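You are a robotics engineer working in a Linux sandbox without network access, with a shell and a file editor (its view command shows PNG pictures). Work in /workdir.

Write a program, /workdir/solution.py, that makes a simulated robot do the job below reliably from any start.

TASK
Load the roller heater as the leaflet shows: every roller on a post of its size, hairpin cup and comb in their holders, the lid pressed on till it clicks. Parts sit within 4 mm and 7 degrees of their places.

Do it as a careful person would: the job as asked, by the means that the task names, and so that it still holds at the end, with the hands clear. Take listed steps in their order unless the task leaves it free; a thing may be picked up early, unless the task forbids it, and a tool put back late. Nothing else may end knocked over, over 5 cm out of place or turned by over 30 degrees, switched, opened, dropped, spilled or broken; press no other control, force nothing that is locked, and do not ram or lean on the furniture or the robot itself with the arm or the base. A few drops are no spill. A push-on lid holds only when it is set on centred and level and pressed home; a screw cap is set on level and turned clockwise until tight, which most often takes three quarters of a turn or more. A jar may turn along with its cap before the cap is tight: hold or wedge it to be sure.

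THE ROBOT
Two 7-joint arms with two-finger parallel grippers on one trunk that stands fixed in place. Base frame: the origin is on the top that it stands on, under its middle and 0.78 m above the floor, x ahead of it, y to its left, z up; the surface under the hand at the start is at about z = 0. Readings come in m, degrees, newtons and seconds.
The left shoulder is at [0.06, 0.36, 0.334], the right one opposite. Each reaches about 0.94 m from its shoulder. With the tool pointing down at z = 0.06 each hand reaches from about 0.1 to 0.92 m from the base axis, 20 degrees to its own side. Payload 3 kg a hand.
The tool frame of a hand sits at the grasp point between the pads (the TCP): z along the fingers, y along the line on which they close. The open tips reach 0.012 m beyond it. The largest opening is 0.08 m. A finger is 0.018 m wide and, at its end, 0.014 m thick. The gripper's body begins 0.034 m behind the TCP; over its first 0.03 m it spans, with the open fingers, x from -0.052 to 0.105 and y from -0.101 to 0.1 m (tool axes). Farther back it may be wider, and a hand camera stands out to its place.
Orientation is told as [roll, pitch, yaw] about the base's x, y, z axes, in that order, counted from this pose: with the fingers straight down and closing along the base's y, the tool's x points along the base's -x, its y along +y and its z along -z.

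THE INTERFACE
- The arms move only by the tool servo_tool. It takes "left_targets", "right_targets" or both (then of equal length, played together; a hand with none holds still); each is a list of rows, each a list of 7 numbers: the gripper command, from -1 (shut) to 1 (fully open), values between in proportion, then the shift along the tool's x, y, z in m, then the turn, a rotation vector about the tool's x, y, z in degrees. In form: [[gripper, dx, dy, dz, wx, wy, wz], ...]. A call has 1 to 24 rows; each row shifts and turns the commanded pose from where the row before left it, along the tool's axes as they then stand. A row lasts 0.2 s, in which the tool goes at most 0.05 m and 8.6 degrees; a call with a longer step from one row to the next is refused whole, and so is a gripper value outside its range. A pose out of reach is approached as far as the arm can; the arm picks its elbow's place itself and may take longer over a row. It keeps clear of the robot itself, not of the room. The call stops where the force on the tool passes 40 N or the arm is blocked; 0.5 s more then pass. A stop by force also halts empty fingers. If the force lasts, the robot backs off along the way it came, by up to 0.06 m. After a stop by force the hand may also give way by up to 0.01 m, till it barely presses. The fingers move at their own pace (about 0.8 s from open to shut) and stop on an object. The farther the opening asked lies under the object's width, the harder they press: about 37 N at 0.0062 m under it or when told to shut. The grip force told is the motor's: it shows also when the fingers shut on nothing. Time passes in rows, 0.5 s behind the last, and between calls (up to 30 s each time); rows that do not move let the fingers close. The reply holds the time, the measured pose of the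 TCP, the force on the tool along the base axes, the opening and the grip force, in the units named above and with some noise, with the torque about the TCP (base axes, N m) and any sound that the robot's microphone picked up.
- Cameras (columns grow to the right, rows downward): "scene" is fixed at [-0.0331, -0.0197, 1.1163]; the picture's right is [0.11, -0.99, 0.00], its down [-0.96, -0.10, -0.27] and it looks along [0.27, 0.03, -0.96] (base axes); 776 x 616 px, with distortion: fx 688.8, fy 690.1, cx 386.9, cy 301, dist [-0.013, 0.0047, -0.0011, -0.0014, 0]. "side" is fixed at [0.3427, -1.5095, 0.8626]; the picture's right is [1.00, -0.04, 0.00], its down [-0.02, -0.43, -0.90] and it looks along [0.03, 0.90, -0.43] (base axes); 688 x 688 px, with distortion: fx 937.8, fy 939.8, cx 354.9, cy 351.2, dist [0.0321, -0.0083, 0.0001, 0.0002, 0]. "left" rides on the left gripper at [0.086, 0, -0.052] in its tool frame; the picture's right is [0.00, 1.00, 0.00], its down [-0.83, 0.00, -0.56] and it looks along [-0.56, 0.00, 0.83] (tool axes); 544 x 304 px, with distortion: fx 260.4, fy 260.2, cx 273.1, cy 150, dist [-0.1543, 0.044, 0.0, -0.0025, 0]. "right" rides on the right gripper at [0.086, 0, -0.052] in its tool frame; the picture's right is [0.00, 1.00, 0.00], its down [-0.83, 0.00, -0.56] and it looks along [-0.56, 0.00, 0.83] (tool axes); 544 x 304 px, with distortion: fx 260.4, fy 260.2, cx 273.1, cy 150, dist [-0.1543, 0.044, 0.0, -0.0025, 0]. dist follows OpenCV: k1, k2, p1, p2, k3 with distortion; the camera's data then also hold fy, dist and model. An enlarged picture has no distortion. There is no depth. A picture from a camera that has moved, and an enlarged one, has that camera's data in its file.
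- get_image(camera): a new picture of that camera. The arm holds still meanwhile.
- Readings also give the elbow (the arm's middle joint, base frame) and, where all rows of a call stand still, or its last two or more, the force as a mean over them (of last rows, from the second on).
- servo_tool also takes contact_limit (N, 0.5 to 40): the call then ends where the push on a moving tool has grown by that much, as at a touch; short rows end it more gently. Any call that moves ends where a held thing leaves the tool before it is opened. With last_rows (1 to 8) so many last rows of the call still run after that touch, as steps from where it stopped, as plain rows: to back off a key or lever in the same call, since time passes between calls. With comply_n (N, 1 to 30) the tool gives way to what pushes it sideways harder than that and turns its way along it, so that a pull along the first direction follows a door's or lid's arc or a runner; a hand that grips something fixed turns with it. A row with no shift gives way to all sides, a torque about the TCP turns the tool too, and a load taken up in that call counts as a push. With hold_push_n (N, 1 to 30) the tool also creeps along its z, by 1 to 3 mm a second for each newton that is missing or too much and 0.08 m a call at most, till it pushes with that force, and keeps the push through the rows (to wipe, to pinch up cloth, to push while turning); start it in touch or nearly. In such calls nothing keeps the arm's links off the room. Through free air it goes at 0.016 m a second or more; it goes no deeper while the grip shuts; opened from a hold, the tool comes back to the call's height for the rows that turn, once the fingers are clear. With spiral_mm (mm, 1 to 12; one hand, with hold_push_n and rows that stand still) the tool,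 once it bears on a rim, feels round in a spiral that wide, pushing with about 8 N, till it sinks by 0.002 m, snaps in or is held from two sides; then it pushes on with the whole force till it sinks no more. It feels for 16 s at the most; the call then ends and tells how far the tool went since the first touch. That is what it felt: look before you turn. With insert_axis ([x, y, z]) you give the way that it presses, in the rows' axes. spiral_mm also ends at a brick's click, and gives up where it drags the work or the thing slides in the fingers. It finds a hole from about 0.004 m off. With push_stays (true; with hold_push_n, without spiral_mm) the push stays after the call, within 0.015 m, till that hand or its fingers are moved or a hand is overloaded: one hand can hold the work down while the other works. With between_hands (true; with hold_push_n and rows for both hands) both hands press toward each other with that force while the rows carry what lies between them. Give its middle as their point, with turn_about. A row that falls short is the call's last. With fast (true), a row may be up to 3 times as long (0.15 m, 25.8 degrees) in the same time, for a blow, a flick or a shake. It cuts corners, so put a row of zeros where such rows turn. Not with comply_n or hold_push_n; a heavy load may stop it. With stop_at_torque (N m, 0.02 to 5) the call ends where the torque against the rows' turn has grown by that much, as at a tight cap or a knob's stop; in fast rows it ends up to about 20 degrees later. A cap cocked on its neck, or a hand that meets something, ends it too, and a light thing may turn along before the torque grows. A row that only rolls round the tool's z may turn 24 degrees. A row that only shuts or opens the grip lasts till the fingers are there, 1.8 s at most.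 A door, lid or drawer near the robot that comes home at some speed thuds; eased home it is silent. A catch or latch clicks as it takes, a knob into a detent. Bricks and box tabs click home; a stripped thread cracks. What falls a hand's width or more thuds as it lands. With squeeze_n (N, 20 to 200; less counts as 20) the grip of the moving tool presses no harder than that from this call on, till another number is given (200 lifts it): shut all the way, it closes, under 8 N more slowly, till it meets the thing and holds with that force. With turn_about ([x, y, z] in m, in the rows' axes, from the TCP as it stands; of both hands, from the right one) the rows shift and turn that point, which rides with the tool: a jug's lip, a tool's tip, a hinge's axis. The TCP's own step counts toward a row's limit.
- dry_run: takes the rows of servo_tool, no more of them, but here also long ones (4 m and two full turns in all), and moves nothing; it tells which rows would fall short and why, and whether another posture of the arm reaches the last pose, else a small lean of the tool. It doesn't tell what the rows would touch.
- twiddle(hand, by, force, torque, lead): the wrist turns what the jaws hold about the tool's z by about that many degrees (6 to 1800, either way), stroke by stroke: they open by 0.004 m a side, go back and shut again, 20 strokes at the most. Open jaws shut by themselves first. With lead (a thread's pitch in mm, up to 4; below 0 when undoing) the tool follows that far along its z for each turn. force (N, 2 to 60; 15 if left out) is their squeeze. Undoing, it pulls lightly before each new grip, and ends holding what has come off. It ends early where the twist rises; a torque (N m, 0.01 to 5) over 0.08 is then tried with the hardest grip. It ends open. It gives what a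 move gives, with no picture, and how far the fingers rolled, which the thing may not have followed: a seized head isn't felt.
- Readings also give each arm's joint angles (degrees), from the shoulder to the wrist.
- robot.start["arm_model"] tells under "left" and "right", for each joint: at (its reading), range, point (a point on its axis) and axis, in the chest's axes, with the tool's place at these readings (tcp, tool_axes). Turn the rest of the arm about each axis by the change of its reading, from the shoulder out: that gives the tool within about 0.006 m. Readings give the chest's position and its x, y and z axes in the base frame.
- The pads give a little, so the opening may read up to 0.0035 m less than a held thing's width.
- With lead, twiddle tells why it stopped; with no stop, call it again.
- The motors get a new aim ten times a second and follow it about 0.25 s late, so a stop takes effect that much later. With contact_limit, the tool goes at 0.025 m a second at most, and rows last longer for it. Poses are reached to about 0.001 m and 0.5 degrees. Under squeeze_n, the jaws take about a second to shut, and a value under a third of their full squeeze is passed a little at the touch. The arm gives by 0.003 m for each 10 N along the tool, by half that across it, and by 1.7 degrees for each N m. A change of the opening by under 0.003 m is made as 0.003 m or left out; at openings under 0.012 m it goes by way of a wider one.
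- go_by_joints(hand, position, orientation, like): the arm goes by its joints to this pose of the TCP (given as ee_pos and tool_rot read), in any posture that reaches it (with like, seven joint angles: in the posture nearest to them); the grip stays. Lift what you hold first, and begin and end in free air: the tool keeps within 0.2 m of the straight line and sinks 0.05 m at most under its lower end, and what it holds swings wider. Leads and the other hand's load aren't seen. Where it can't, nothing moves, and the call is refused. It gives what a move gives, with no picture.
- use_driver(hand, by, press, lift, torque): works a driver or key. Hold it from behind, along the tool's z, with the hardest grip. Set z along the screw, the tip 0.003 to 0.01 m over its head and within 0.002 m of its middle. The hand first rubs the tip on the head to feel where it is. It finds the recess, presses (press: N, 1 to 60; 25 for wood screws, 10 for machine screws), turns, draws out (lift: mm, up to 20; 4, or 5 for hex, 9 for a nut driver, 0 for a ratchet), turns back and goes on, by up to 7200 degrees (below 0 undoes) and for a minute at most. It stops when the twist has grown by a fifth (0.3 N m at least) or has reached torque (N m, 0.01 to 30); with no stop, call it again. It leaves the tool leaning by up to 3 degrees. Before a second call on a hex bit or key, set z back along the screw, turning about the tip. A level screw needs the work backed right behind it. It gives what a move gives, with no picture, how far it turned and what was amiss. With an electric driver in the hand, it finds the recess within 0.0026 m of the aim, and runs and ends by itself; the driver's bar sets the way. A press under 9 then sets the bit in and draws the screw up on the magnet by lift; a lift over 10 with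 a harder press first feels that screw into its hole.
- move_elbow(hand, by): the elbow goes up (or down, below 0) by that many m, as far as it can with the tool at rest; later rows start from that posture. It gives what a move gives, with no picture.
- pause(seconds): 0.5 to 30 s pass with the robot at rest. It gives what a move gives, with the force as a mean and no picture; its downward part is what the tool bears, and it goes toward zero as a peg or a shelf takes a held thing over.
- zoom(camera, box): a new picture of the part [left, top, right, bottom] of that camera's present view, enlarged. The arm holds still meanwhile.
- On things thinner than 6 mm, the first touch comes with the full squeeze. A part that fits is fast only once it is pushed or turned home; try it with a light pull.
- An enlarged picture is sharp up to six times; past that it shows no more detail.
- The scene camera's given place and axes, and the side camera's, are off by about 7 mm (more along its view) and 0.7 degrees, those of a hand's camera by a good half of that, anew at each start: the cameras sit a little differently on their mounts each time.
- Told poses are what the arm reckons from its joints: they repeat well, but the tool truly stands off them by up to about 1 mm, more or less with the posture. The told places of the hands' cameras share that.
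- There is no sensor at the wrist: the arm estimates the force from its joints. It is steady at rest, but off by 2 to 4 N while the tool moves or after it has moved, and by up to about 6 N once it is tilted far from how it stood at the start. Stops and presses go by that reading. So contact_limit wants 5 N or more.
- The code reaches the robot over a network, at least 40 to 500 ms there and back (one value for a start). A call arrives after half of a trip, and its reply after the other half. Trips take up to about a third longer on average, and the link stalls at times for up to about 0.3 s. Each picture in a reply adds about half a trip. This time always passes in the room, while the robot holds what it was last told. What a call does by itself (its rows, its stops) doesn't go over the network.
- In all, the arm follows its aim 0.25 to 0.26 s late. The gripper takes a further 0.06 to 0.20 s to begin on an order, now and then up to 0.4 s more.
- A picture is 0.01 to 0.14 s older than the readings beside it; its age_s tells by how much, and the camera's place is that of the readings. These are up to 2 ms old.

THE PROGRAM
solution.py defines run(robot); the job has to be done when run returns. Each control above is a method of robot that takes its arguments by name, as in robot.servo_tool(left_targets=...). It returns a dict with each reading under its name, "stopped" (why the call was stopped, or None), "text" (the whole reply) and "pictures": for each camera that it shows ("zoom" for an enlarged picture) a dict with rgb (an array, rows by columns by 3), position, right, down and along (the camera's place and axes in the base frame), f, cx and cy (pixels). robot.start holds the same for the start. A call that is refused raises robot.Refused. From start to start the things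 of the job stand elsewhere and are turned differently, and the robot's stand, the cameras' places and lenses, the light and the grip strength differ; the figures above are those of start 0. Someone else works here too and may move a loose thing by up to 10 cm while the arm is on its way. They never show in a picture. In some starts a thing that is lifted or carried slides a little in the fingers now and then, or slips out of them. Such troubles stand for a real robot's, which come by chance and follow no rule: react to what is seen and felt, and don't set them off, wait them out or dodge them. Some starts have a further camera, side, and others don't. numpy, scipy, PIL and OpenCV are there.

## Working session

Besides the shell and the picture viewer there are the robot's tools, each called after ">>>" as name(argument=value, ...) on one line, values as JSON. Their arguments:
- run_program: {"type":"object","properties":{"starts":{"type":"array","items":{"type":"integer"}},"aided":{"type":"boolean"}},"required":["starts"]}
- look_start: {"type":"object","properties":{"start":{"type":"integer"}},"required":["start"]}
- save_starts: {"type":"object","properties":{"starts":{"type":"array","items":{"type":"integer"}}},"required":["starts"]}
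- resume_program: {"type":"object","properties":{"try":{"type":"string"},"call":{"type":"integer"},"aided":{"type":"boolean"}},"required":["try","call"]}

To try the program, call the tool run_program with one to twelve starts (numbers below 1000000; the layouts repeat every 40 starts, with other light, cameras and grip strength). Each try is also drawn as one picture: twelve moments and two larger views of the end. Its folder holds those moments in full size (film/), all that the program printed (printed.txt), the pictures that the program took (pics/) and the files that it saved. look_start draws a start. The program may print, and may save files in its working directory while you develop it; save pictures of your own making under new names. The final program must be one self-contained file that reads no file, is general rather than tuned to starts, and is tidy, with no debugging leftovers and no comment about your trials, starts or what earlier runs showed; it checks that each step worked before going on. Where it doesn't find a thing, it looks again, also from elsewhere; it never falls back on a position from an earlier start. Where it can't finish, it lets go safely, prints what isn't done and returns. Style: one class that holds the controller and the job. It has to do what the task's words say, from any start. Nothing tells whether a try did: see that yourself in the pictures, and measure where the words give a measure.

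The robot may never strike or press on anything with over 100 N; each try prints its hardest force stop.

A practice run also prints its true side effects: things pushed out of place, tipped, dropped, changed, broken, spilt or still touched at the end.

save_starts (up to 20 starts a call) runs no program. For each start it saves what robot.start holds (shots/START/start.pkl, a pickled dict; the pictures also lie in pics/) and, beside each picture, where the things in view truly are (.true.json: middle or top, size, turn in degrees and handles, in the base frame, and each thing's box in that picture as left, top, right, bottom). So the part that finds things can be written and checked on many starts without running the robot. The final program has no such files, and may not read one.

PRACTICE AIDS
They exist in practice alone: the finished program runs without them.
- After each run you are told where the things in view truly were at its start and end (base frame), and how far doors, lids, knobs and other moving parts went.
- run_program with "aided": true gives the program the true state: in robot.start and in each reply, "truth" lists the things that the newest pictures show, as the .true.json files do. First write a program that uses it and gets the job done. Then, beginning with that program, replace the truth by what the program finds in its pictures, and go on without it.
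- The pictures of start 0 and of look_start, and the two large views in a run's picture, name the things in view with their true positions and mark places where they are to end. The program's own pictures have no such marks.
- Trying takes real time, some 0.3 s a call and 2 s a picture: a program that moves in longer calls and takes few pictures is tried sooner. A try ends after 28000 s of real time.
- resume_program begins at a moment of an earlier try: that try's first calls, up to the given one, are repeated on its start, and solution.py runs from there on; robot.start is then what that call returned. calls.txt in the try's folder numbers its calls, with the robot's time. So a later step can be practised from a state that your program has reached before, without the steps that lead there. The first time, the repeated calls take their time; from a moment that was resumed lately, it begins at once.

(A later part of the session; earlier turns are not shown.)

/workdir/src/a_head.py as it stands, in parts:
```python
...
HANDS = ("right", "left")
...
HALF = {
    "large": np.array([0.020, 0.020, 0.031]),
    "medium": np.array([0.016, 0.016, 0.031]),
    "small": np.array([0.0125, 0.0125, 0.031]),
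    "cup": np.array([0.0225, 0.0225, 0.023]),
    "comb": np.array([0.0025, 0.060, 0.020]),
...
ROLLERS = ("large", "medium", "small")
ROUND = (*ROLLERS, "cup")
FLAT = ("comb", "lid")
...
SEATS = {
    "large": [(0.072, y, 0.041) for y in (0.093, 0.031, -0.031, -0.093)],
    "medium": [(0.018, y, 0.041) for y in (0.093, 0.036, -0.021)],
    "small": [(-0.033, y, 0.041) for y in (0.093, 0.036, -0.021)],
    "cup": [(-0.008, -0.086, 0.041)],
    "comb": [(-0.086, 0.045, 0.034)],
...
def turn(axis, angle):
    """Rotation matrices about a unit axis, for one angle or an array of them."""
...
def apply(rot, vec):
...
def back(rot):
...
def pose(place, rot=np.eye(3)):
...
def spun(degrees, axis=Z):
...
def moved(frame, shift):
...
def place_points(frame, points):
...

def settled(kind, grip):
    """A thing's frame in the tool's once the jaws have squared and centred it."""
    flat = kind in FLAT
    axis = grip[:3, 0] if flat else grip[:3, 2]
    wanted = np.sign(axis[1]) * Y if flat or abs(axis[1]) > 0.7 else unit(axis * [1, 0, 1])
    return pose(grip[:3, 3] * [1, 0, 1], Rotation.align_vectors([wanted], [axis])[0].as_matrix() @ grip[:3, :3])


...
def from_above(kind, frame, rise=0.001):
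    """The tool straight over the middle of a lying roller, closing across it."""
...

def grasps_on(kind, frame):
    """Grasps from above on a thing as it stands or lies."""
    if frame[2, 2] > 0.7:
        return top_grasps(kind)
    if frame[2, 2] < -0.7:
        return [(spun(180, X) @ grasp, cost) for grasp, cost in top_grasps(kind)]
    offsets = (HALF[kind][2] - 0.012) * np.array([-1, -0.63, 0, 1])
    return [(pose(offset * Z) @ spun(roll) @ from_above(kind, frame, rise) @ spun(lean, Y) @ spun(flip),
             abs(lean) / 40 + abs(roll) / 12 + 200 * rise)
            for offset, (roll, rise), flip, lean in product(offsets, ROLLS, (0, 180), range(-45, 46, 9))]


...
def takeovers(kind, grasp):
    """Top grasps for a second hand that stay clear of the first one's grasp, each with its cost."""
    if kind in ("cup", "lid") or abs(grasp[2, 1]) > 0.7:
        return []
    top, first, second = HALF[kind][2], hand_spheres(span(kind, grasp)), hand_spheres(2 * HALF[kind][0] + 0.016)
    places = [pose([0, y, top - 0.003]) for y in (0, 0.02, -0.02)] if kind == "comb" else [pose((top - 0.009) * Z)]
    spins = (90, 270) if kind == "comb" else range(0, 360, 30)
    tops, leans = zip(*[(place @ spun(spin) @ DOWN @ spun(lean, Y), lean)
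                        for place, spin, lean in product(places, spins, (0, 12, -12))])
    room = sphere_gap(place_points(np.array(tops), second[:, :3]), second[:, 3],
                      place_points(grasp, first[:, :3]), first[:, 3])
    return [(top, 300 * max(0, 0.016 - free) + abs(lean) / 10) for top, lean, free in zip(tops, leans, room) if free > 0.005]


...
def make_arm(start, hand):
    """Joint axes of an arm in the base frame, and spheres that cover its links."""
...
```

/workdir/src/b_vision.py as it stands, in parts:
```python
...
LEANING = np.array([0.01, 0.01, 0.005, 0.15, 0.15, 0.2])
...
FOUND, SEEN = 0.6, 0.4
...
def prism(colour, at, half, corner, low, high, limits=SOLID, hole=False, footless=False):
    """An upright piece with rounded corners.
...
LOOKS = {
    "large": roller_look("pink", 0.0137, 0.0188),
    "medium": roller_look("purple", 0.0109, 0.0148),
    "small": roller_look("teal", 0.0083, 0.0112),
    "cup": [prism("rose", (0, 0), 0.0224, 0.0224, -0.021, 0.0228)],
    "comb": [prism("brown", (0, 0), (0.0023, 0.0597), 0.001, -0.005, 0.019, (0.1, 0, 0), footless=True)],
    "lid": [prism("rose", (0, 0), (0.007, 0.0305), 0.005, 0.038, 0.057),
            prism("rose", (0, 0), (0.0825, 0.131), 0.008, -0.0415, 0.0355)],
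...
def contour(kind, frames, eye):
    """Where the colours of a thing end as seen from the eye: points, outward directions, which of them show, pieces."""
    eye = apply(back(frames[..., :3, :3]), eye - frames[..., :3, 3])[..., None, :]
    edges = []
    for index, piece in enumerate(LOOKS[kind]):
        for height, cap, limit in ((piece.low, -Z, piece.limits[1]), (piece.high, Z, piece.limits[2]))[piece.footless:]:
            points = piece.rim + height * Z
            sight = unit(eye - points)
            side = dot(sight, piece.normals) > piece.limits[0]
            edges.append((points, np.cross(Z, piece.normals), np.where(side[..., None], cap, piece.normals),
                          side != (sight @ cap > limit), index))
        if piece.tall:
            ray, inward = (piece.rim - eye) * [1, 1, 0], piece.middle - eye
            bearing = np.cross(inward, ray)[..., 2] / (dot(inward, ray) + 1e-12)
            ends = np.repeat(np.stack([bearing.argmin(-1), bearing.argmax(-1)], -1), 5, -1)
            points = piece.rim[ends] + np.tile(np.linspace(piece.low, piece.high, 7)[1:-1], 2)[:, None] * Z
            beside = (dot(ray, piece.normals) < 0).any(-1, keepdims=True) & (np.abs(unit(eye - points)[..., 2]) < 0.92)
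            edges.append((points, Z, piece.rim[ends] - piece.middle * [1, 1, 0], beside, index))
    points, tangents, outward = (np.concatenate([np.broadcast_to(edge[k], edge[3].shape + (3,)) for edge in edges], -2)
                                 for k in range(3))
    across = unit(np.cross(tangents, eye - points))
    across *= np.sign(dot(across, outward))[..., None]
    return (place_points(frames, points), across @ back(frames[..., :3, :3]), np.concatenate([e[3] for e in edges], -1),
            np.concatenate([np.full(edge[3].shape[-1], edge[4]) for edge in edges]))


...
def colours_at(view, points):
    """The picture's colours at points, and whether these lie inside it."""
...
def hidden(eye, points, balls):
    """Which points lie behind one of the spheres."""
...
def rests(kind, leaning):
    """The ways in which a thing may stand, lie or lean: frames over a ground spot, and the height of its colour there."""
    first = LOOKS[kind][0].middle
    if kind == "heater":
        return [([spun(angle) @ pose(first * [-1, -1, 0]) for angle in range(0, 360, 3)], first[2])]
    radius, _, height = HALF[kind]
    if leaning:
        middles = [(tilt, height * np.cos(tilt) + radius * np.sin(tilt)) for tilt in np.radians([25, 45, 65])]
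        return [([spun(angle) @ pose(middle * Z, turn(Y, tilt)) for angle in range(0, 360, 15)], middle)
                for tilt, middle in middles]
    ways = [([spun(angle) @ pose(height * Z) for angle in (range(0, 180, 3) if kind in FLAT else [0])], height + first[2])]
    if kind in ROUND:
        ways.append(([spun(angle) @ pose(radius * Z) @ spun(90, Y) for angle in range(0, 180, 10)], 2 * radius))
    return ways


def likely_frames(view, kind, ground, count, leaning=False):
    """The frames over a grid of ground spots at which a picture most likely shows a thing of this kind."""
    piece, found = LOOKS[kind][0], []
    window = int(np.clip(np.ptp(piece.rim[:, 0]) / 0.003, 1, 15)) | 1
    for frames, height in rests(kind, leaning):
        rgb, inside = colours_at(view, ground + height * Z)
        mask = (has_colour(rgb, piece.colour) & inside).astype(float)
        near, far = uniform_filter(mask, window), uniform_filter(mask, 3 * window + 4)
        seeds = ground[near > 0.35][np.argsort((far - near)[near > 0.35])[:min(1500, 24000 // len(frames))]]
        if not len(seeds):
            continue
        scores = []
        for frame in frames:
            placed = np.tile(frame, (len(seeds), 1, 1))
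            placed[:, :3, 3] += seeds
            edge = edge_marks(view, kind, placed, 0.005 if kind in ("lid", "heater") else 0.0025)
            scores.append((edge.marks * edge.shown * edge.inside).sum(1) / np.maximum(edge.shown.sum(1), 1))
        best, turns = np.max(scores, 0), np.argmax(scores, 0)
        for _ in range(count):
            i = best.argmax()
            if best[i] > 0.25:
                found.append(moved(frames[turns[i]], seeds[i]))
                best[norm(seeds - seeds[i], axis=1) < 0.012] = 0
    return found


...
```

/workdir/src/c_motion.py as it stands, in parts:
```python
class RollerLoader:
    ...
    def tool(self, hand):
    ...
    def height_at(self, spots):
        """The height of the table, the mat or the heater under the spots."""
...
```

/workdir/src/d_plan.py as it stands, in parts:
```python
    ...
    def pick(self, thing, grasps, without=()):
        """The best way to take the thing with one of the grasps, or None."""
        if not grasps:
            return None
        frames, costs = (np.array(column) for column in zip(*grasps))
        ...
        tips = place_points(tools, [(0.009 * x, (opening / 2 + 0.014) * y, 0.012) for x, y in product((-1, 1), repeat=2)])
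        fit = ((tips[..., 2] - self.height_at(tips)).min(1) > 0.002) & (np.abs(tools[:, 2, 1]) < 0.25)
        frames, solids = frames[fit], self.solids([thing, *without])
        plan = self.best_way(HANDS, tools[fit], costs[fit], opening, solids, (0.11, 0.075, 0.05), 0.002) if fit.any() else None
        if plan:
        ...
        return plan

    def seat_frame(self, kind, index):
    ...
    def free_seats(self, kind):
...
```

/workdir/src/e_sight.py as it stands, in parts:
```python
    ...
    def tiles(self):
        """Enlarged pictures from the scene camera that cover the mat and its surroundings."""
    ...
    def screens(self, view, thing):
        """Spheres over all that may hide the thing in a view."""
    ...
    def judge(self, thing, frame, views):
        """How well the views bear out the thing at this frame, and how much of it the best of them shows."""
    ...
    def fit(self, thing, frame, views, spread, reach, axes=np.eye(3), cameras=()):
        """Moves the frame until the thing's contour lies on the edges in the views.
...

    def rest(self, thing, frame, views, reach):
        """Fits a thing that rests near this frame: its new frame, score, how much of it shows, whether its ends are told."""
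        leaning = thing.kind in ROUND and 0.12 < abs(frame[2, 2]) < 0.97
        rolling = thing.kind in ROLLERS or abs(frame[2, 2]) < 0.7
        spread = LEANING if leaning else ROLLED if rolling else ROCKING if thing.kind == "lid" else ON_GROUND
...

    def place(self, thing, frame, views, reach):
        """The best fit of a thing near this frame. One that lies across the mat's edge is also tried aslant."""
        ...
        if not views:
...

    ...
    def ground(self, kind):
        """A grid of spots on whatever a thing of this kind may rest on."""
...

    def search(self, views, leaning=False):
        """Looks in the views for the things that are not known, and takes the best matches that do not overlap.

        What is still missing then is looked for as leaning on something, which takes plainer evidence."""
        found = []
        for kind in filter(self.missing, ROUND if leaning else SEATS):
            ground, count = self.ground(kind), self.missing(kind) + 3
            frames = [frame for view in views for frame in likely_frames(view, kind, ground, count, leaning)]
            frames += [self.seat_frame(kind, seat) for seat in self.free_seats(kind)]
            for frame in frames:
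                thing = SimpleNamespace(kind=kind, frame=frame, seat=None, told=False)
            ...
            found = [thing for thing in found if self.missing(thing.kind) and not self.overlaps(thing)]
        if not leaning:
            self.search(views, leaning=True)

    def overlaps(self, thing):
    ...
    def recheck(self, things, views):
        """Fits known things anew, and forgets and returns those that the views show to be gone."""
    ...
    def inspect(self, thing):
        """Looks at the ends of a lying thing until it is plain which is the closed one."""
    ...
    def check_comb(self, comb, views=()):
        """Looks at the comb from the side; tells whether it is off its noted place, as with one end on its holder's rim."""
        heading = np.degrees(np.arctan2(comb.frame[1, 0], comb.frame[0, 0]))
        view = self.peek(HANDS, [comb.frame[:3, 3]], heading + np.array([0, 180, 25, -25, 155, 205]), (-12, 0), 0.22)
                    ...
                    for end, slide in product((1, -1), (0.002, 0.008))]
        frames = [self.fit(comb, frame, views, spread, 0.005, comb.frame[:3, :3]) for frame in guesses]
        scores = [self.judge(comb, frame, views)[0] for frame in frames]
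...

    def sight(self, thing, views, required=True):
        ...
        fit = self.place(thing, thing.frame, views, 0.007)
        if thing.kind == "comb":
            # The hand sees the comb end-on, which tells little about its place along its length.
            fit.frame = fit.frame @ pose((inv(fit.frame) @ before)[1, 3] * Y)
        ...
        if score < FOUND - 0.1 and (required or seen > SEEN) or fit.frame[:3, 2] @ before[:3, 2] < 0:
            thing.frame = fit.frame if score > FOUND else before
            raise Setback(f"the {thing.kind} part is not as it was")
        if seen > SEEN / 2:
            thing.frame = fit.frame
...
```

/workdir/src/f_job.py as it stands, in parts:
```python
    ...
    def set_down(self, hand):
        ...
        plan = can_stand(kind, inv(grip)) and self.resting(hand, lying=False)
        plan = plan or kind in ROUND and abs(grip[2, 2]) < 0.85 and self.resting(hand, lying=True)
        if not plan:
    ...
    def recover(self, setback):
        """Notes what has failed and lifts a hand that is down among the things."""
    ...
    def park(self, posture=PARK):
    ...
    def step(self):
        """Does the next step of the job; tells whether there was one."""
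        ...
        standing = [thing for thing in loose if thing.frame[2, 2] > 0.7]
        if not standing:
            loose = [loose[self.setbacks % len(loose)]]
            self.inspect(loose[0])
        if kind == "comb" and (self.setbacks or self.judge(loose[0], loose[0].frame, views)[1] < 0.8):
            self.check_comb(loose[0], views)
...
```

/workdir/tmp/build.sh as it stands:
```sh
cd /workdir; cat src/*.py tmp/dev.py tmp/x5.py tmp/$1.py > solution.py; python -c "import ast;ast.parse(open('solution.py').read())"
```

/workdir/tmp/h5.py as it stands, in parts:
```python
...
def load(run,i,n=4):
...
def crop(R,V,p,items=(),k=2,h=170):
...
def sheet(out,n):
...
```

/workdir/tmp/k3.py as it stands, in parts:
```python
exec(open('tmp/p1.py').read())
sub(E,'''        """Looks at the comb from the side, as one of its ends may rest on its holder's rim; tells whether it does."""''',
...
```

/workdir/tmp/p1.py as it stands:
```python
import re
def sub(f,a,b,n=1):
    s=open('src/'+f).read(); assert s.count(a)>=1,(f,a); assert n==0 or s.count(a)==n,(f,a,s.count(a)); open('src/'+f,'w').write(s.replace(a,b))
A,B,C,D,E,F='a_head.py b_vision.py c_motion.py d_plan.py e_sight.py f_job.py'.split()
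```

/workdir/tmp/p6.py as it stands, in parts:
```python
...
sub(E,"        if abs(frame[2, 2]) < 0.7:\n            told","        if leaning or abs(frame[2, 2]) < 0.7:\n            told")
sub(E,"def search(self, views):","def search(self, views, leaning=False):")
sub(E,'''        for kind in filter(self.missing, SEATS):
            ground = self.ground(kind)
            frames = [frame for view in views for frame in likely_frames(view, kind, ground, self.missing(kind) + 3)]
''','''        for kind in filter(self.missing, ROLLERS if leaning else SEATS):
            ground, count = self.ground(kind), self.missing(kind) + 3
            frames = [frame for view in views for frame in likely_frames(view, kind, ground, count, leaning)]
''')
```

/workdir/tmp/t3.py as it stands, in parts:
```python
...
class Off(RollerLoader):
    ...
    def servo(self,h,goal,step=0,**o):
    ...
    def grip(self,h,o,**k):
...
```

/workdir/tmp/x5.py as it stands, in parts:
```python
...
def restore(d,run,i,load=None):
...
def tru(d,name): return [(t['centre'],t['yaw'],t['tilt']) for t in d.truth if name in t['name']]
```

View /workdir/tmp/m0.png

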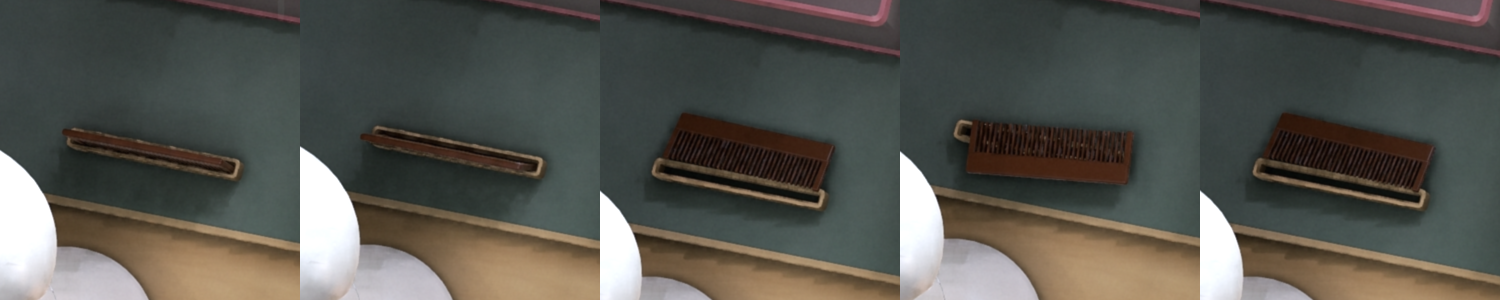

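```bash
cd /workdir; stat -c '%y %n' runs/03[5-9]_*/film.png | cut -c12-19,36-; cat > tmp/k7.py <<'E'
exec(open('tmp/p1.py').read())
# look
sub(B,'''    "lid": [prism("rose", (0, 0), (0.007''','''    "fallen comb": [prism("brown", (0, 0), (0.0195, 0.0597), 0.001, -0.002, 0.002)],
    "lid": [prism("rose", (0, 0), (0.007''')
sub(B,'''    eye = apply(back(frames[..., :3, :3]), eye - frames[..., :3, 3])[..., None, :]
''','''    if fallen(kind, frames):
        kind, frames = "fallen comb", frames @ spun(90, Y)
    eye = apply(back(frames[..., :3, :3]), eye - frames[..., :3, 3])[..., None, :]
''')
sub(A,'''def settled(kind, grip):
    """A thing's frame in the tool's once the jaws have squared and centred it."""
    flat = kind in FLAT
''','''def fallen(kind, frames):
    """Whether this is a comb that is down on its side."""
    return kind == "comb" and np.abs(frames[..., 2, 2]).max() < 0.7


def settled(kind, grip):
    """A thing's frame in the tool's once the jaws have squared and centred it."""
    flat = kind in FLAT and abs(grip[1, 2]) < 0.7
''')
sub(B,'''    radius, _, height = HALF[kind]
    if leaning:
''','''    radius, _, height = HALF[kind]
    if leaning and kind == "comb":
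        return [([spun(angle) @ pose(0.008 * Z) @ spun(90, Y) for angle in range(0, 180, 4)], 0.008)]
    if leaning:
''')
sub(B,'''    piece, found = LOOKS[kind][0], []
''','''    piece, found = LOOKS["fallen comb" if leaning and kind == "comb" else kind][0], []
''')
sub(E,'''    def rest(self, thing''','''    def spine_side(self, comb, frame, view):
        """1 where the view shows a fallen comb's smooth spine at its frame's top, -1 where its teeth are there, else 0."""
        strips = place_points(frame, [[(0, y, z) for y in np.linspace(-0.05, 0.05, 80)] for z in (0.012, -0.012)])
        rgb, inside = colours_at(view, strips)
        shown = (inside & ~hidden(view.frame[:3, 3], strips.reshape(-1, 3), self.screens(view, comb)).reshape(2, -1)).all(0)
        if shown.mean() < 0.5:
            return 0
        top, foot = np.median(np.abs(np.diff(np.log(rgb[:, shown].mean(-1) + 6))), 1)
        return int(foot > 1.5 * top) - int(top > 1.5 * foot)

    def rest(self, thing''')
sub(E,'''        leaning = thing.kind in ROUND and 0.12 < abs(frame[2, 2]) < 0.97
''','''        if fallen(thing.kind, frame):
            return self.rest_fallen(thing, frame, views, reach)
        leaning = thing.kind in ROUND and 0.12 < abs(frame[2, 2]) < 0.97
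''')
sub(E,'''    def place(self, thing''','''    def rest_fallen(self, comb, frame, views, reach):
        """The same for a fallen comb, which may lie flat or aslant on its stand."""
        frame = self.fit(comb, frame, views, LEANING, reach)
        told = sum(self.spine_side(comb, frame, view) for view in views)
        frame = frame @ spun(180 * (told < 0), X)
        score, seen = self.judge(comb, frame, views)
        return SimpleNamespace(frame=frame, score=score, seen=seen, told=told != 0)

    def place(self, thing''')
sub(E,'ROUND if leaning else SEATS','(*ROUND, "comb") if leaning else SEATS')
E
python tmp/k7.py; cat > tmp/k8.py <<'E'
__name__='x'; exec(open('tmp/h5.py').read())
out=[]
for run in sys.argv[1:]:
    R,V=load(run,0); c=[t for t in pickle.load(open(f'runs/{run}/shots.pkl','rb'))[0]['truth'] if 'comb' in t['name']][0]
    comb=[t for t in R.things if t.kind=='comb'][0]
    print(run,c['centre'],c['yaw'],c['tilt'],'old place',{k:np.round(v,2) for k,v in vars(R.place(comb,comb.frame,V,.005)).items() if k!='frame'})
    R.things=[t for t in R.things if t.kind!='comb']; items=[]
    for lean in (False,True):
        t0=time.time(); fr=[f for v in V for f in likely_frames(v,'comb',R.ground('comb'),4,lean)]
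        t=SimpleNamespace(kind='comb',frame=None,seat=None)
        fits=sorted((R.place(t,f,V,.004) for f in fr),key=lambda f:-f.score)
        for f in fits[:3]: print('  ',lean,round(f.score,2),round(f.seen,2),f.told,f.frame[:3,3]*1000,f.frame[:3,2],round(time.time()-t0,1))
        if fits and lean: items=[(t,fits[0].frame)]
    out.append(crop(R,V,np.array(c['centre']),items,k=2,h=200))
sheet(out,5)
E
OMP_NUM_THREADS=1 python tmp/k8.py $(ls runs | tail -5)
```

```text
00:00:00 runs/035_start261/film.png
00:00:00 runs/036_start261/film.png
00:00:00 runs/037_start261/film.png
00:00:00 runs/038_start261/film.png
00:00:00 runs/039_start261/film.pngTraceback (most recent call last):
  File "/workdir/tmp/k8.py", line 6, in <module>
    print(run,c['centre'],c['yaw'],c['tilt'],'old place',{k:np.round(v,2) for k,v in vars(R.place(comb,comb.frame,V,.005)).items() if k!='frame'})
                                                            ~~~~~~~~^^^^^
    return _wrapfunc(a, 'round', decimals=decimals, out=out)
    return _wrapit(obj, method, *args, **kwds)
    result = getattr(arr, method)(*args, **kwds)
numpy._core._exceptions._UFuncOutputCastingError: Cannot cast ufunc 'multiply' output from dtype('float64') to dtype('bool') with casting rule 'same_kind'
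```

View /workdir/tmp/m0.png

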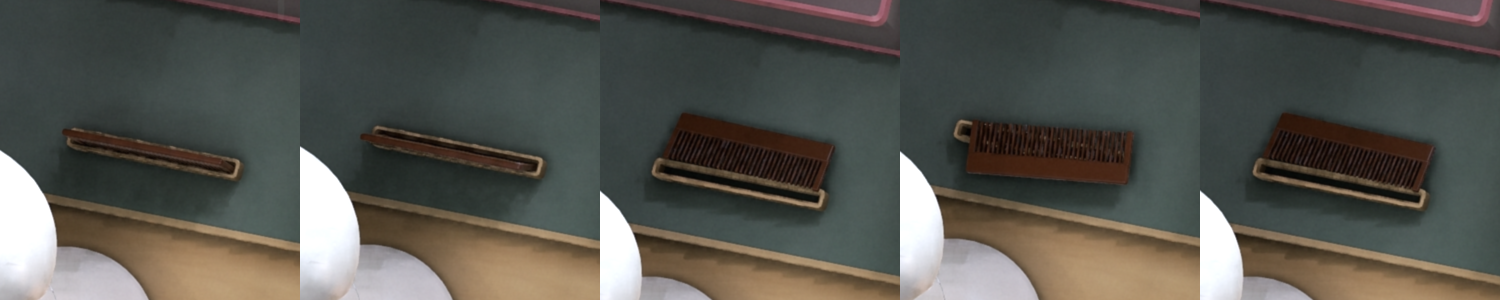

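```bash
cd /workdir; sed -i 's/np.round(v,2) for/round(float(v),2) for/' tmp/k8.py; OMP_NUM_THREADS=1 python tmp/k8.py $(ls runs | tail -5)
```

```text
035_start261 [0.209, 0.319, 0.029] -90.0 0 old place {'score': 1.0, 'seen': 1.0, 'told': 0.0}
   False 1.0 1.0 False [208.95 318.06  29.  ] [0. 0. 1.] 0.9
   False 1.0 1.0 False [208.95 318.02  29.01] [ 0. -0.  1.] 0.9
   False 1.0 1.0 False [ 348.67 -584.64   20.  ] [-0.  0.  1.] 0.9
   True 0.67 0.62 True [ 210.1  -656.23    7.9 ] [0.99 0.16 0.  ] 1.0
   True 0.58 0.55 False [ 213.24 -669.43    8.09] [0.97 0.24 0.02] 1.0
   True 0.4 1.0 False [ 199.69 -615.98    8.12] [ 0.97  0.25 -0.  ] 1.0
036_start261 [0.207, 0.321, 0.029] -90.0 11 old place {'score': 0.22, 'seen': 1.0, 'told': 0.0}
   False 1.0 1.0 False [203.14 320.16  29.01] [-0. -0.  1.] 0.9
   False 1.0 1.0 False [203.13 320.17  29.01] [ 0. -0.  1.] 0.9
   False 0.99 1.0 False [ 363.07 -584.63   20.  ] [-0.  0.  1.] 0.9
   True 0.67 0.62 False [ 210.14 -656.22    7.89] [0.99 0.16 0.  ] 0.9
   True 0.59 0.55 False [ 213.34 -669.51    8.12] [0.97 0.25 0.02] 0.9
   True 0.42 1.0 False [ 199.58 -615.8     8.1 ] [ 0.97  0.25 -0.  ] 0.9
037_start261 [0.235, 0.318, 0.018] -91.0 108 old place {'score': 0.05, 'seen': 1.0, 'told': 0.0}
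   False 1.0 1.0 False [244.89 303.05  29.  ] [0. 0. 1.] 1.1
   False 1.0 1.0 False [244.89 303.09  28.99] [ 0. -0.  1.] 1.1
   False 0.99 1.0 False [ 348.6  -584.66   20.  ] [-0.  0.  1.] 1.1
   True 0.78 1.0 True [232.87 319.32  17.09] [ 0.99 -0.03 -0.11] 2.5
   True 0.77 1.0 True [232.73 319.39  17.26] [ 1.   -0.03 -0.07] 2.5
   True 0.67 0.62 False [ 210.15 -656.21    7.89] [0.99 0.16 0.01] 2.5
038_start261 [0.206, 0.31, 0.024] -83.0 90 old place {'score': 0.29, 'seen': 1.0, 'told': 0.0}
   False 1.0 1.0 False [ 363.08 -584.61   20.  ] [-0.  0.  1.] 1.2
   False 0.99 1.0 False [ 348.54 -584.67   20.  ] [-0.  0.  1.] 1.2
   False 0.97 1.0 False [ 295.04 -584.61   20.  ] [-0.  0.  1.] 1.2
   True 0.95 1.0 True [205.34 313.81  16.01] [-0.97 -0.12  0.21] 2.6
   True 0.81 1.0 True [206.05 313.28  16.92] [-0.99 -0.12 -0.02] 2.6
   True 0.66 0.62 False [ 210.14 -656.17    7.88] [0.99 0.16 0.  ] 2.6
039_start261 [0.235, 0.319, 0.018] -92.0 108 old place {'score': 0.29, 'seen': 1.0, 'told': 0.0}
   False 1.0 1.0 False [244.65 303.44  29.  ] [0. 0. 1.] 1.1
   False 1.0 1.0 False [244.65 303.44  29.  ] [0. 0. 1.] 1.1
   False 1.0 1.0 False [ 348.62 -584.67   20.  ] [-0.  0.  1.] 1.1
   True 0.77 1.0 True [232.68 319.99  16.89] [ 0.99 -0.04 -0.1 ] 2.6
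   True 0.77 1.0 True [232.68 319.99  16.89] [ 0.99 -0.04 -0.1 ] 2.6
   True 0.67 0.62 False [ 210.14 -656.24    7.89] [0.99 0.16 0.  ] 2.6
```

View /workdir/tmp/m0.png

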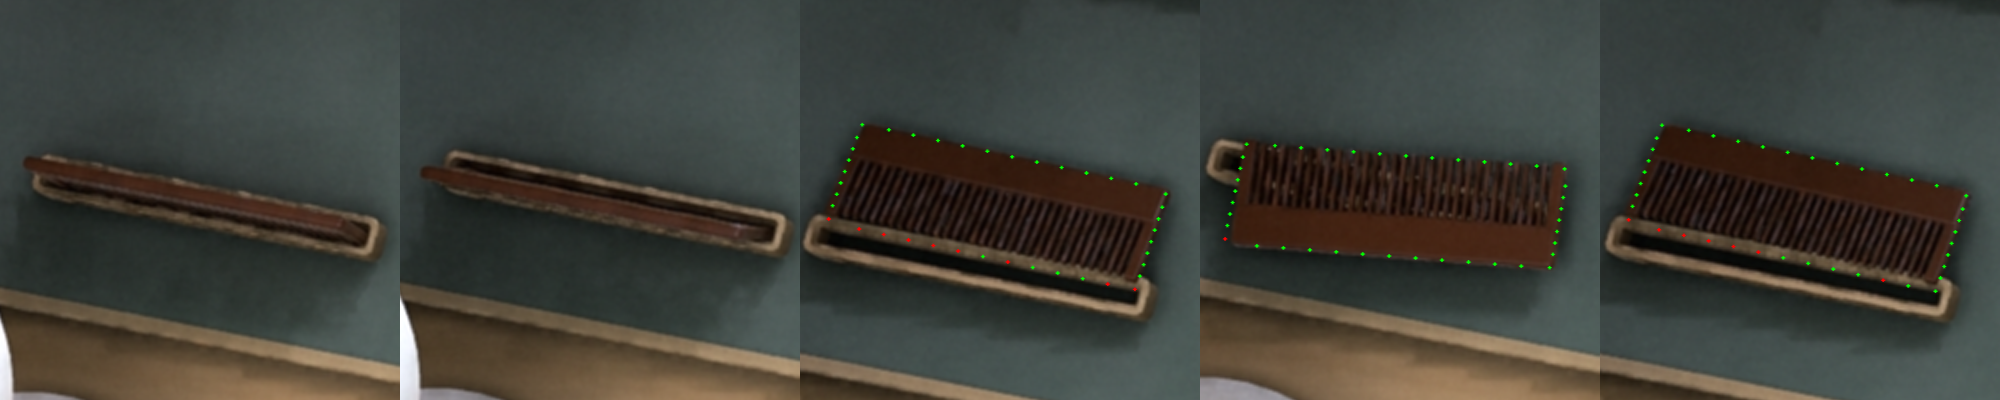

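```bash
cd /workdir; cat > tmp/k9.py <<'E'
exec(open('tmp/p1.py').read())
sub(A,'''def grasps_on(kind, frame):
    """Grasps from above on a thing as it stands or lies."""
''','''def grasps_on(kind, frame):
    """Grasps from above on a thing as it stands or lies."""
    if fallen(kind, frame):
        # The fingers close across spine and teeth, with their tips on the ground.
        return [(pose(offset * Y) @ spun(roll, Y) @ from_above(kind, frame) @ spun(spin) @ pose(0.0055 * Z), abs(roll) / 6)
                for offset, roll, spin in product((0.03, -0.03, 0.045, -0.045), (0, 6, -6), (90, 270))]
''')
sub(A,'''    if kind in ("cup", "lid") or abs(grasp[2, 1]) > 0.7:''','''    if kind in ("cup", "lid") or kind in ROLLERS and abs(grasp[2, 1]) > 0.7:''')
sub(D,'''        fit = ((tips[..., 2] - self.height_at(tips)).min(1) > 0.002) & (np.abs(tools[:, 2, 1]) < 0.25)
''','''        lowest = -0.004 if fallen(thing.kind, thing.frame) else 0.002
        fit = ((tips[..., 2] - self.height_at(tips)).min(1) > lowest) & (np.abs(tools[:, 2, 1]) < 0.25)
''')
sub(F,'''kind in ROUND and abs(grip[2, 2]) < 0.85 and''','''abs(grip[2, 2]) < (0.85 if kind in ROUND else 0.3) and''')
sub(F,'''        if not standing:
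            loose = [loose[self.setbacks % len(loose)]]
            self.inspect(loose[0])
        if kind == "comb" and (''','''        if not standing and kind != "comb":
            loose = [loose[self.setbacks % len(loose)]]
            self.inspect(loose[0])
        if kind == "comb" and (''')
sub(E,'''    def search(self, views, leaning=False):
        """Looks in the views for the things that are not known, and takes the best matches that do not overlap.

        What is still missing then is looked for as leaning on something, which takes plainer evidence."""
        found = []
        for kind in filter(self.missing, (*ROUND, "comb") if leaning else SEATS):''','''    def search(self, views):
        """Looks in the views for the things that are not known."""
        if self.setbacks:
            # The spine of a fallen comb would pass for a standing one.
            self.match(views, ["comb"], leaning=True)
        self.match(views, SEATS)
        self.match(views, ROUND, leaning=True)

    def match(self, views, kinds, leaning=False):
        """Takes the best matches for missing things that do not overlap; leaning ones need plainer evidence."""
        found = []
        for kind in filter(self.missing, kinds):''')
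sub(E,'''        if not leaning:
            self.search(views, leaning=True)
''','')
sub(E,'''            frames += [self.seat_frame(kind, seat) for seat in self.free_seats(kind)]
''','''            frames += [self.seat_frame(kind, seat) for seat in self.free_seats(kind) if not leaning]
''')
sub(E,'np.arctan2(comb.frame[1, 0], comb.frame[0, 0])','np.arctan2(-comb.frame[0, 1], comb.frame[1, 1])')
sub(E,'''        frames = [self.fit(comb, frame''','''        if fallen("comb", comb.frame):
            spread, guesses = LEANING, [comb.frame @ spun(roll, Y) for roll in (0, 15, -15)]
        frames = [self.fit(comb, frame''')
sub(E,'''            thing.frame = fit.frame if score > FOUND else before
''','''            thing.frame = fit.frame if score > FOUND else before
            self.recheck([thing], views[-1:])
''')
sub(E,'''        if thing.kind == "comb":
            # The hand''','''        if thing.kind == "comb" and not fallen("comb", before):
            # The hand''')
E
python tmp/k9.py; cat > tmp/m_k5.py <<'E'
def MAIN(d):
    import json,os
    run,i,k=json.load(open('/workdir/tmp/arg.json')); json.dump([run,i,k[1:]],open('/workdir/tmp/arg.json','w')); k=k[0]
    s=int(run.split('start')[1])
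    st0=pickle.load(open(f'/workdir/shots/{s%40}/start.pkl','rb')); d.arms={h:make_arm(st0,h) for h in HANDS}
    first=pickle.load(open(f'/workdir/runs/{run}/shots.pkl','rb'))[0]['pic']
    d.robot.start=dict(d.robot.start,pictures={'scene':first})
    restore(d,run,i,False)
    h=min(HANDS,key=d.width); d.opening[h]=0
    if isinstance(k,int):
        rng=np.random.default_rng(k)
        d.servo(h,moved(d.tool(h),[rng.normal()*.004,rng.normal()*.004,-rng.uniform(0,.03)])@spun(rng.normal()*3))
    else: d.servo(h,spun(0)@moved(d.tool(h),k[:3])@spun(k[3]))
    d.grip(h,.02); d.setbacks=1
    for _ in range(12):
        try: d.step()
        except Setback as e: d.recover(e); print('The comb',tru(d,'comb'))
        if not d.free_seats('comb') or d.setbacks>6: break
    d.park(); d.tiles(); print('The comb',tru(d,'comb'))
E
sh tmp/build.sh m_k5; echo '["032_start261",103,[2]]' > tmp/arg.json
```

```text
(no output)
```

>>> resume_program(try="032_start261", call=343, aided=true)

```text
start 261: the program ran to its end; ended at 664 s after 47 calls; force stops 0; side effects: none; picture: runs/040_start261/film.png
truly, at the start (base frame, m): roller heater middle [0.295, 0.04, 0.052], turned -90.0 degrees; large hair roller middle [0.267, -0.334, 0.04], turned 163.0 degrees; large hair roller middle [0.282, -0.155, 0.04], turned -90.0 degrees; large hair roller middle [0.354, -0.227, 0.04], turned -90.0 degrees; large hair roller middle [0.426, -0.155, 0.04], turned -90.0 degrees; medium hair roller middle [0.21, -0.155, 0.04], turned -90.0 degrees; medium hair roller middle [0.283, -0.298, 0.04], turned -89.0 degrees; medium hair roller middle [0.426, -0.227, 0.04], turned -90.0 degrees; small hair roller middle [0.192, -0.392, 0.04], turned -127.0 degrees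; small hair roller middle [0.146, -0.193, 0.031], turned -121.0 degrees; small hair roller middle [0.354, -0.155, 0.04], turned -90.0 degrees; hairpin cup middle [0.354, -0.299, 0.032], turned -90.0 degrees; setting comb middle [0.21, 0.32, 0.029], turned -90.0 degrees; clear heater lid middle [0.355, 0.342, 0.062], turned -90.0 degrees; leaflet middle [0.61, 0.04, 0.133], turned -90.0 degrees; iron heat dial middle [0.445, -0.485, 0.085], turned to 0.0 degrees (shut 0.0, open 270.0)
truly, at the end (base frame, m): roller heater middle [0.295, 0.04, 0.052], turned -90.0 degrees; large hair roller middle [0.367, 0.134, 0.081], turned -122.0 degrees; large hair roller middle [0.367, 0.072, 0.081], turned -90.0 degrees; large hair roller middle [0.367, 0.01, 0.081], turned -74.0 degrees; large hair roller middle [0.367, -0.052, 0.081], turned -90.0 degrees; medium hair roller middle [0.313, 0.019, 0.081], turned -15.0 degrees; medium hair roller middle [0.312, 0.134, 0.081], turned 1.0 degrees; medium hair roller middle [0.312, 0.077, 0.081], turned 45.0 degrees; small hair roller middle [0.262, 0.019, 0.081], turned 157.0 degrees; small hair roller middle [0.263, 0.076, 0.081], turned -31.0 degrees; small hair roller middle [0.262, 0.133, 0.081], turned 16.0 degrees; hairpin cup middle [0.288, -0.046, 0.073], turned -105.0 degrees; setting comb middle [0.209, 0.086, 0.063], turned 90.0 degrees; clear heater lid middle [0.413, 0.352, 0.061], turned -90.0 degrees; case lid middle [0.589, -0.85, 0.282], turned to 102.0 degrees (shut 0.0, open 102.0)
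truly, parts that move: iron heat dial turns from 0 (shut) to 270 (open) degrees: 0 at the start, 0 to 0 on the way, 0 at the end; case lid turns from 0 (shut) to 102 (open) degrees: 102 at the start, 102 to 102 on the way, 102 at the end
The comb [([0.209, 0.086, 0.063], 90.0, 0)]
```

```bash
cd /workdir; cut -c1-190 runs/$(ls runs | tail -1)/log.txt | head -70
```

```text
  #1 servo r {} t=580.0 p=[0.2098, 0.2652, 0.1322] rot=[5.1, 35.9, -81.8] F=[-1.1, -0.5, -0.6] T=[0.23, -0.06, -0.17] w=0.005 g=45.2 stop=None []
  #2 servo r {} t=581.3 p=[0.2099, 0.265, 0.1308] rot=[5.2, 35.4, -81.8] F=[-0.4, 0.3, 0.6] T=[0.25, -0.03, -0.25] w=0.02 g=0.0 stop=None []
  GONE comb [0.2093 0.3193 0.029 ] None 0.21999999999999997 err [ 2.3  0.3 -0. ]
SURVEY shots 0 3 missing {} seated 11
  SNAP 4 right combcheck
  COMBFIT [0.98 1.  ] [203.1474 318.4204  28.5561] [-0.  -0.1] [([0.207, 0.319, 0.029], -90.0, 11)]
  COMBFIT [0.71 1.  ] [203.1168 326.9452  28.5616] [ 0.  -0.2] [([0.207, 0.319, 0.029], -90.0, 11)]
  COMBFIT [0.8 1. ] [203.1919 314.6302  28.6454] [ 0.  -0.1] [([0.207, 0.319, 0.029], -90.0, 11)]
  COMBFIT [0.65 1.  ] [203.1914 332.6678  28.5593] [-0.  -0.1] [([0.207, 0.319, 0.029], -90.0, 11)]
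  COMBFIT [0.79 1.  ] [203.2505 304.8819  28.6992] [ 0.  -0.1] [([0.207, 0.319, 0.029], -90.0, 11)]
  COMBFIT [0.63 1.  ] [203.1503 341.295   28.4659] [-0.  -0.2] [([0.207, 0.319, 0.029], -90.0, 11)]
  COMBFIT [0.76 1.  ] [203.188  296.8277  28.7082] [ 0.  -0.1] [([0.207, 0.319, 0.029], -90.0, 11)]
  COMBFIT [0.58 1.  ] [202.3519 321.6526  35.135 ] [0. 7.] [([0.207, 0.319, 0.029], -90.0, 11)]
  COMBFIT [0.56 1.  ] [202.2932 321.8418  35.4734] [0. 7.] [([0.207, 0.319, 0.029], -90.0, 11)]
  COMBFIT [0.75 1.  ] [202.3667 316.9044  35.0635] [ 0.  -7.1] [([0.207, 0.319, 0.029], -90.0, 11)]
  COMBFIT [0.57 1.  ] [202.1429 313.1256  36.3894] [ 0.  -6.4] [([0.207, 0.319, 0.029], -90.0, 11)]
TAKE comb [0.2031 0.3184 0.0286]  right 11.3 0.0119 
  #14 servo r {} t=605.8 p=[0.2507, 0.2963, 0.1597] rot=[0.2, -11.9, 155.0] F=[-0.7, 0.8, 0.9] T=[0.17, -0.05, 0.0] w=0.02 g=0.1 stop=None []
  SNAP 5 right take comb
  SIGHT comb moved [ 0.2 -0.  -0.1] err [-3.7 -0.6 -0.5] [0.7 1. ]
  #20 servo r {'contact_limit': 15} t=617.8 p=[0.2083, 0.2657, 0.085] rot=[-8.7, 23.7, -93.4] F=[-0.9, -0.4, 1.9] T=[0.05, -0.07, 0.08] w=0.02 g=0.1 stop=None []
  SNAP 6 right take comb
  SIGHT comb moved [ 0.1 -0.  -0. ] err [-3.6 -0.6 -0.5] [0.69 0.87]
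  #22 servo r {'contact_limit': 15} t=619.3 p=[0.2085, 0.2666, 0.0698] rot=[-8.7, 23.7, -93.4] F=[-1.9, -0.8, 0.2] T=[0.3, -0.12, -0.07] w=0.02 g=0.1 stop=None []
  #23 servo r {'contact_limit': 10} t=620.9 p=[0.2086, 0.2663, 0.0457] rot=[-8.7, 23.7, -93.4] F=[-2.5, 0.1, 1.1] T=[-0.01, -0.05, -0.11] w=0.02 g=0.2 stop=None []
  #24 servo r {'squeeze_n': 40} t=622.4 p=[0.2128, 0.2661, 0.0465] rot=[-8.3, 23.7, -93.7] F=[4.3, -0.6, 1.2] T=[0.12, -0.59, -0.01] w=0.005 g=45.2 stop=None []
  #25 servo r {} t=624.0 p=[0.2051, 0.2665, 0.1542] rot=[-9.0, 23.5, -93.4] F=[-0.5, -0.1, 1.1] T=[0.2, 0.06, 0.0] w=0.005 g=44.9 stop=None []
SEAT right 0 0 4.8 0.0053
  SNAP 7 right seat comb
  LOAD comb slid [0. 0. 0.] 0.0 err [-0.3  0.3 -2.2] [0.95 0.73]
  #29 servo r {} t=632.0 p=[0.2085, 0.1377, 0.1671] rot=[0.0, 23.9, 89.9] F=[0.7, 0.3, 0.3] T=[0.25, 0.02, 0.13] w=0.005 g=45.0 stop=None []
  #30 servo r {'contact_limit': 15} t=634.9 p=[0.2083, 0.1349, 0.1101] rot=[0.0, 30.2, 90.0] F=[-0.2, 0.2, 0.4] T=[0.16, 0.08, 0.14] w=0.005 g=44.9 stop=None []
  #31 servo r {'contact_limit': 6} t=637.7 p=[0.2088, 0.1348, 0.0891] rot=[0.0, 30.2, 90.0] F=[0.0, 0.0, 0.3] T=[0.15, 0.1, 0.19] w=0.005 g=44.8 stop=None []
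  #32 servo r {'contact_limit': 5} t=641.8 p=[0.2083, 0.1429, 0.0886] rot=[0.0, 30.3, 90.0] F=[-0.2, -1.1, 0.5] T=[0.2, 0.0, 0.03] w=0.005 g=45.4 stop=stopped in row 17 (right hand): the for
  #33 servo r {'contact_limit': 7} t=643.0 p=[0.2085, 0.1388, 0.0884] rot=[0.2, 24.0, 90.2] F=[0.2, -0.2, -0.6] T=[0.17, 0.18, -0.02] w=0.005 g=45.2 stop=None []
  #34 servo r {'contact_limit': 7} t=644.2 p=[0.2087, 0.1393, 0.0814] rot=[0.2, 24.0, 90.2] F=[-0.1, -0.4, 0.5] T=[0.2, 0.23, 0.34] w=0.005 g=44.3 stop=None []
  THREAD [ 0.2  1.5 -0.6]
  #35 servo r {} t=645.3 p=[0.2086, 0.1393, 0.0814] rot=[0.2, 24.0, 90.2] F=[-0.1, -0.3, 0.7] T=[0.2, 0.25, 0.32] w=0.0109 g=0.1 stop=None []
  #36 servo r {} t=646.3 p=[0.2087, 0.1395, 0.13] rot=[0.2, 24.0, 90.2] F=[-0.3, 0.4, -0.2] T=[0.15, 0.32, 0.05] w=0.0109 g=0.1 stop=None []
  SNAP 8 right combcheck
  COMBFIT [0.88 1.  ] [208.6013  85.9554  62.9667] [0. 0.] [([0.209, 0.086, 0.063], 90.0, 0)]
  COMBFIT [0.07 1.  ] [208.5985  88.0079  69.9749] [0.  6.7] [([0.209, 0.086, 0.063], 90.0, 0)]
  COMBFIT [0.07 1.  ] [208.5974  89.4003  69.9822] [0.  6.7] [([0.209, 0.086, 0.063], 90.0, 0)]
  COMBFIT [0.09 1.  ] [208.6036  83.6852  69.9753] [ 0.  -6.7] [([0.209, 0.086, 0.063], 90.0, 0)]
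  COMBFIT [0.06 1.  ] [208.6111  77.2372  69.9733] [ 0.  -6.7] [([0.209, 0.086, 0.063], 90.0, 0)]
The comb [([0.209, 0.086, 0.063], 90.0, 0)]
```

```bash
cd /workdir; python - <<'E'
s=open('tmp/m_k5.py').read()
s=s.replace("else: d.servo(h,spun(0)@moved(d.tool(h),k[:3])@spun(k[3]))","else: T=d.tool(h); d.servo(h,pose(T[:3,3]+k[:3],turn(Z,np.radians(k[4]))@turn(Y,np.radians(k[3]))@T[:3,:3]))")
s=s.replace("d.grip(h,.02); d.setbacks=1","d.grip(h,.02); d.servo(h,moved(d.tool(h),.08*Z)); d.setbacks=1")
open('tmp/m_k5.py','w').write(s)
E
sh tmp/build.sh m_k5; echo '["032_start261",103,[[0.018,0,-0.092,20,0],[0.045,-0.01,-0.09,20,10]]]' > tmp/arg.json
```

```text
(no output)
```

>>> resume_program(try="032_start261", call=343, aided=true)

```text
start 261: the program ran to its end; ended at 662 s after 48 calls; force stops 0; side effects: none; picture: runs/041_start261/film.png
truly, at the start (base frame, m): roller heater middle [0.295, 0.04, 0.052], turned -90.0 degrees; large hair roller middle [0.267, -0.334, 0.04], turned 163.0 degrees; large hair roller middle [0.282, -0.155, 0.04], turned -90.0 degrees; large hair roller middle [0.354, -0.227, 0.04], turned -90.0 degrees; large hair roller middle [0.426, -0.155, 0.04], turned -90.0 degrees; medium hair roller middle [0.21, -0.155, 0.04], turned -90.0 degrees; medium hair roller middle [0.283, -0.298, 0.04], turned -89.0 degrees; medium hair roller middle [0.426, -0.227, 0.04], turned -90.0 degrees; small hair roller middle [0.192, -0.392, 0.04], turned -127.0 degrees; small hair roller middle [0.146, -0.193, 0.031], turned -121.0 degrees; small hair roller middle [0.354, -0.155, 0.04], turned -90.0 degrees; hairpin cup middle [0.354, -0.299, 0.032], turned -90.0 degrees; setting comb middle [0.21, 0.32,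 0.029], turned -90.0 degrees; clear heater lid middle [0.355, 0.342, 0.062], turned -90.0 degrees; leaflet middle [0.61, 0.04, 0.133], turned -90.0 degrees; iron heat dial middle [0.445, -0.485, 0.085], turned to 0.0 degrees (shut 0.0, open 270.0)
truly, at the end (base frame, m): roller heater middle [0.295, 0.04, 0.052], turned -90.0 degrees; large hair roller middle [0.367, 0.134, 0.081], turned -122.0 degrees; large hair roller middle [0.368, 0.072, 0.081], turned -90.0 degrees; large hair roller middle [0.367, 0.01, 0.081], turned -74.0 degrees; large hair roller middle [0.367, -0.052, 0.081], turned -90.0 degrees; medium hair roller middle [0.314, 0.019, 0.081], turned -15.0 degrees; medium hair roller middle [0.312, 0.134, 0.081], turned 1.0 degrees; medium hair roller middle [0.312, 0.077, 0.081], turned 45.0 degrees; small hair roller middle [0.262, 0.019, 0.081], turned 157.0 degrees; small hair roller middle [0.263, 0.076, 0.081], turned -31.0 degrees; small hair roller middle [0.262, 0.133, 0.081], turned 16.0 degrees; hairpin cup middle [0.288, -0.046, 0.073], turned -105.0 degrees; setting comb middle [0.209, 0.086, 0.063], turned 90.0 degrees; clear heater lid middle [0.424, 0.358, 0.061], turned -87.0 degrees; case lid middle [0.589, -0.85, 0.282], turned to 102.0 degrees (shut 0.0, open 102.0)
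truly, parts that move: iron heat dial turns from 0 (shut) to 270 (open) degrees: 0 at the start, 0 to 0 on the way, 0 at the end; case lid turns from 0 (shut) to 102 (open) degrees: 102 at the start, 102 to 102 on the way, 102 at the end
The comb [([0.209, 0.086, 0.063], 90.0, 0)]
```

>>> resume_program(try="032_start261", call=343, aided=true)

```text
start 261: the program ran to its end; ended at 657 s after 46 calls; force stops 1, the hardest at 40 N; side effects: none; picture: runs/042_start261/film.png
truly, at the start (base frame, m): roller heater middle [0.295, 0.04, 0.052], turned -90.0 degrees; large hair roller middle [0.267, -0.334, 0.04], turned 163.0 degrees; large hair roller middle [0.282, -0.155, 0.04], turned -90.0 degrees; large hair roller middle [0.354, -0.227, 0.04], turned -90.0 degrees; large hair roller middle [0.426, -0.155, 0.04], turned -90.0 degrees; medium hair roller middle [0.21, -0.155, 0.04], turned -90.0 degrees; medium hair roller middle [0.283, -0.298, 0.04], turned -89.0 degrees; medium hair roller middle [0.426, -0.227, 0.04], turned -90.0 degrees; small hair roller middle [0.192, -0.392, 0.04], turned -127.0 degrees; small hair roller middle [0.146, -0.193, 0.031], turned -121.0 degrees; small hair roller middle [0.354, -0.155, 0.04], turned -90.0 degrees; hairpin cup middle [0.354, -0.299, 0.032], turned -90.0 degrees; setting comb middle [0.21, 0.32, 0.029], turned -90.0 degrees; clear heater lid middle [0.355, 0.342, 0.062], turned -90.0 degrees; leaflet middle [0.61, 0.04, 0.133], turned -90.0 degrees; iron heat dial middle [0.445, -0.485, 0.085], turned to 0.0 degrees (shut 0.0, open 270.0)
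truly, at the end (base frame, m): roller heater middle [0.295, 0.04, 0.052], turned -90.0 degrees; large hair roller middle [0.367, 0.134, 0.081], turned -122.0 degrees; large hair roller middle [0.368, 0.072, 0.081], turned -90.0 degrees; large hair roller middle [0.367, 0.01, 0.081], turned -74.0 degrees; large hair roller middle [0.367, -0.052, 0.081], turned -90.0 degrees; medium hair roller middle [0.314, 0.019, 0.081], turned -15.0 degrees; medium hair roller middle [0.312, 0.134, 0.081], turned 1.0 degrees; medium hair roller middle [0.312, 0.077, 0.081], turned 45.0 degrees; small hair roller middle [0.262, 0.019, 0.081], turned 157.0 degrees; small hair roller middle [0.263, 0.076, 0.081], turned -31.0 degrees; small hair roller middle [0.262, 0.133, 0.081], turned 16.0 degrees; hairpin cup middle [0.288, -0.046, 0.073], turned -105.0 degrees; setting comb middle [0.209, 0.085, 0.063], turned -90.0 degrees; clear heater lid middle [0.417, 0.356, 0.061], turned -89.0 degrees; case lid middle [0.589, -0.85, 0.282], turned to 102.0 degrees (shut 0.0, open 102.0)
truly, parts that move: iron heat dial turns from 0 (shut) to 270 (open) degrees: 0 at the start, 0 to 0 on the way, 0 at the end; case lid turns from 0 (shut) to 102 (open) degrees: 102 at the start, 102 to 102 on the way, 102 at the end
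The comb [([0.209, 0.085, 0.063], -90.0, 0)]
```

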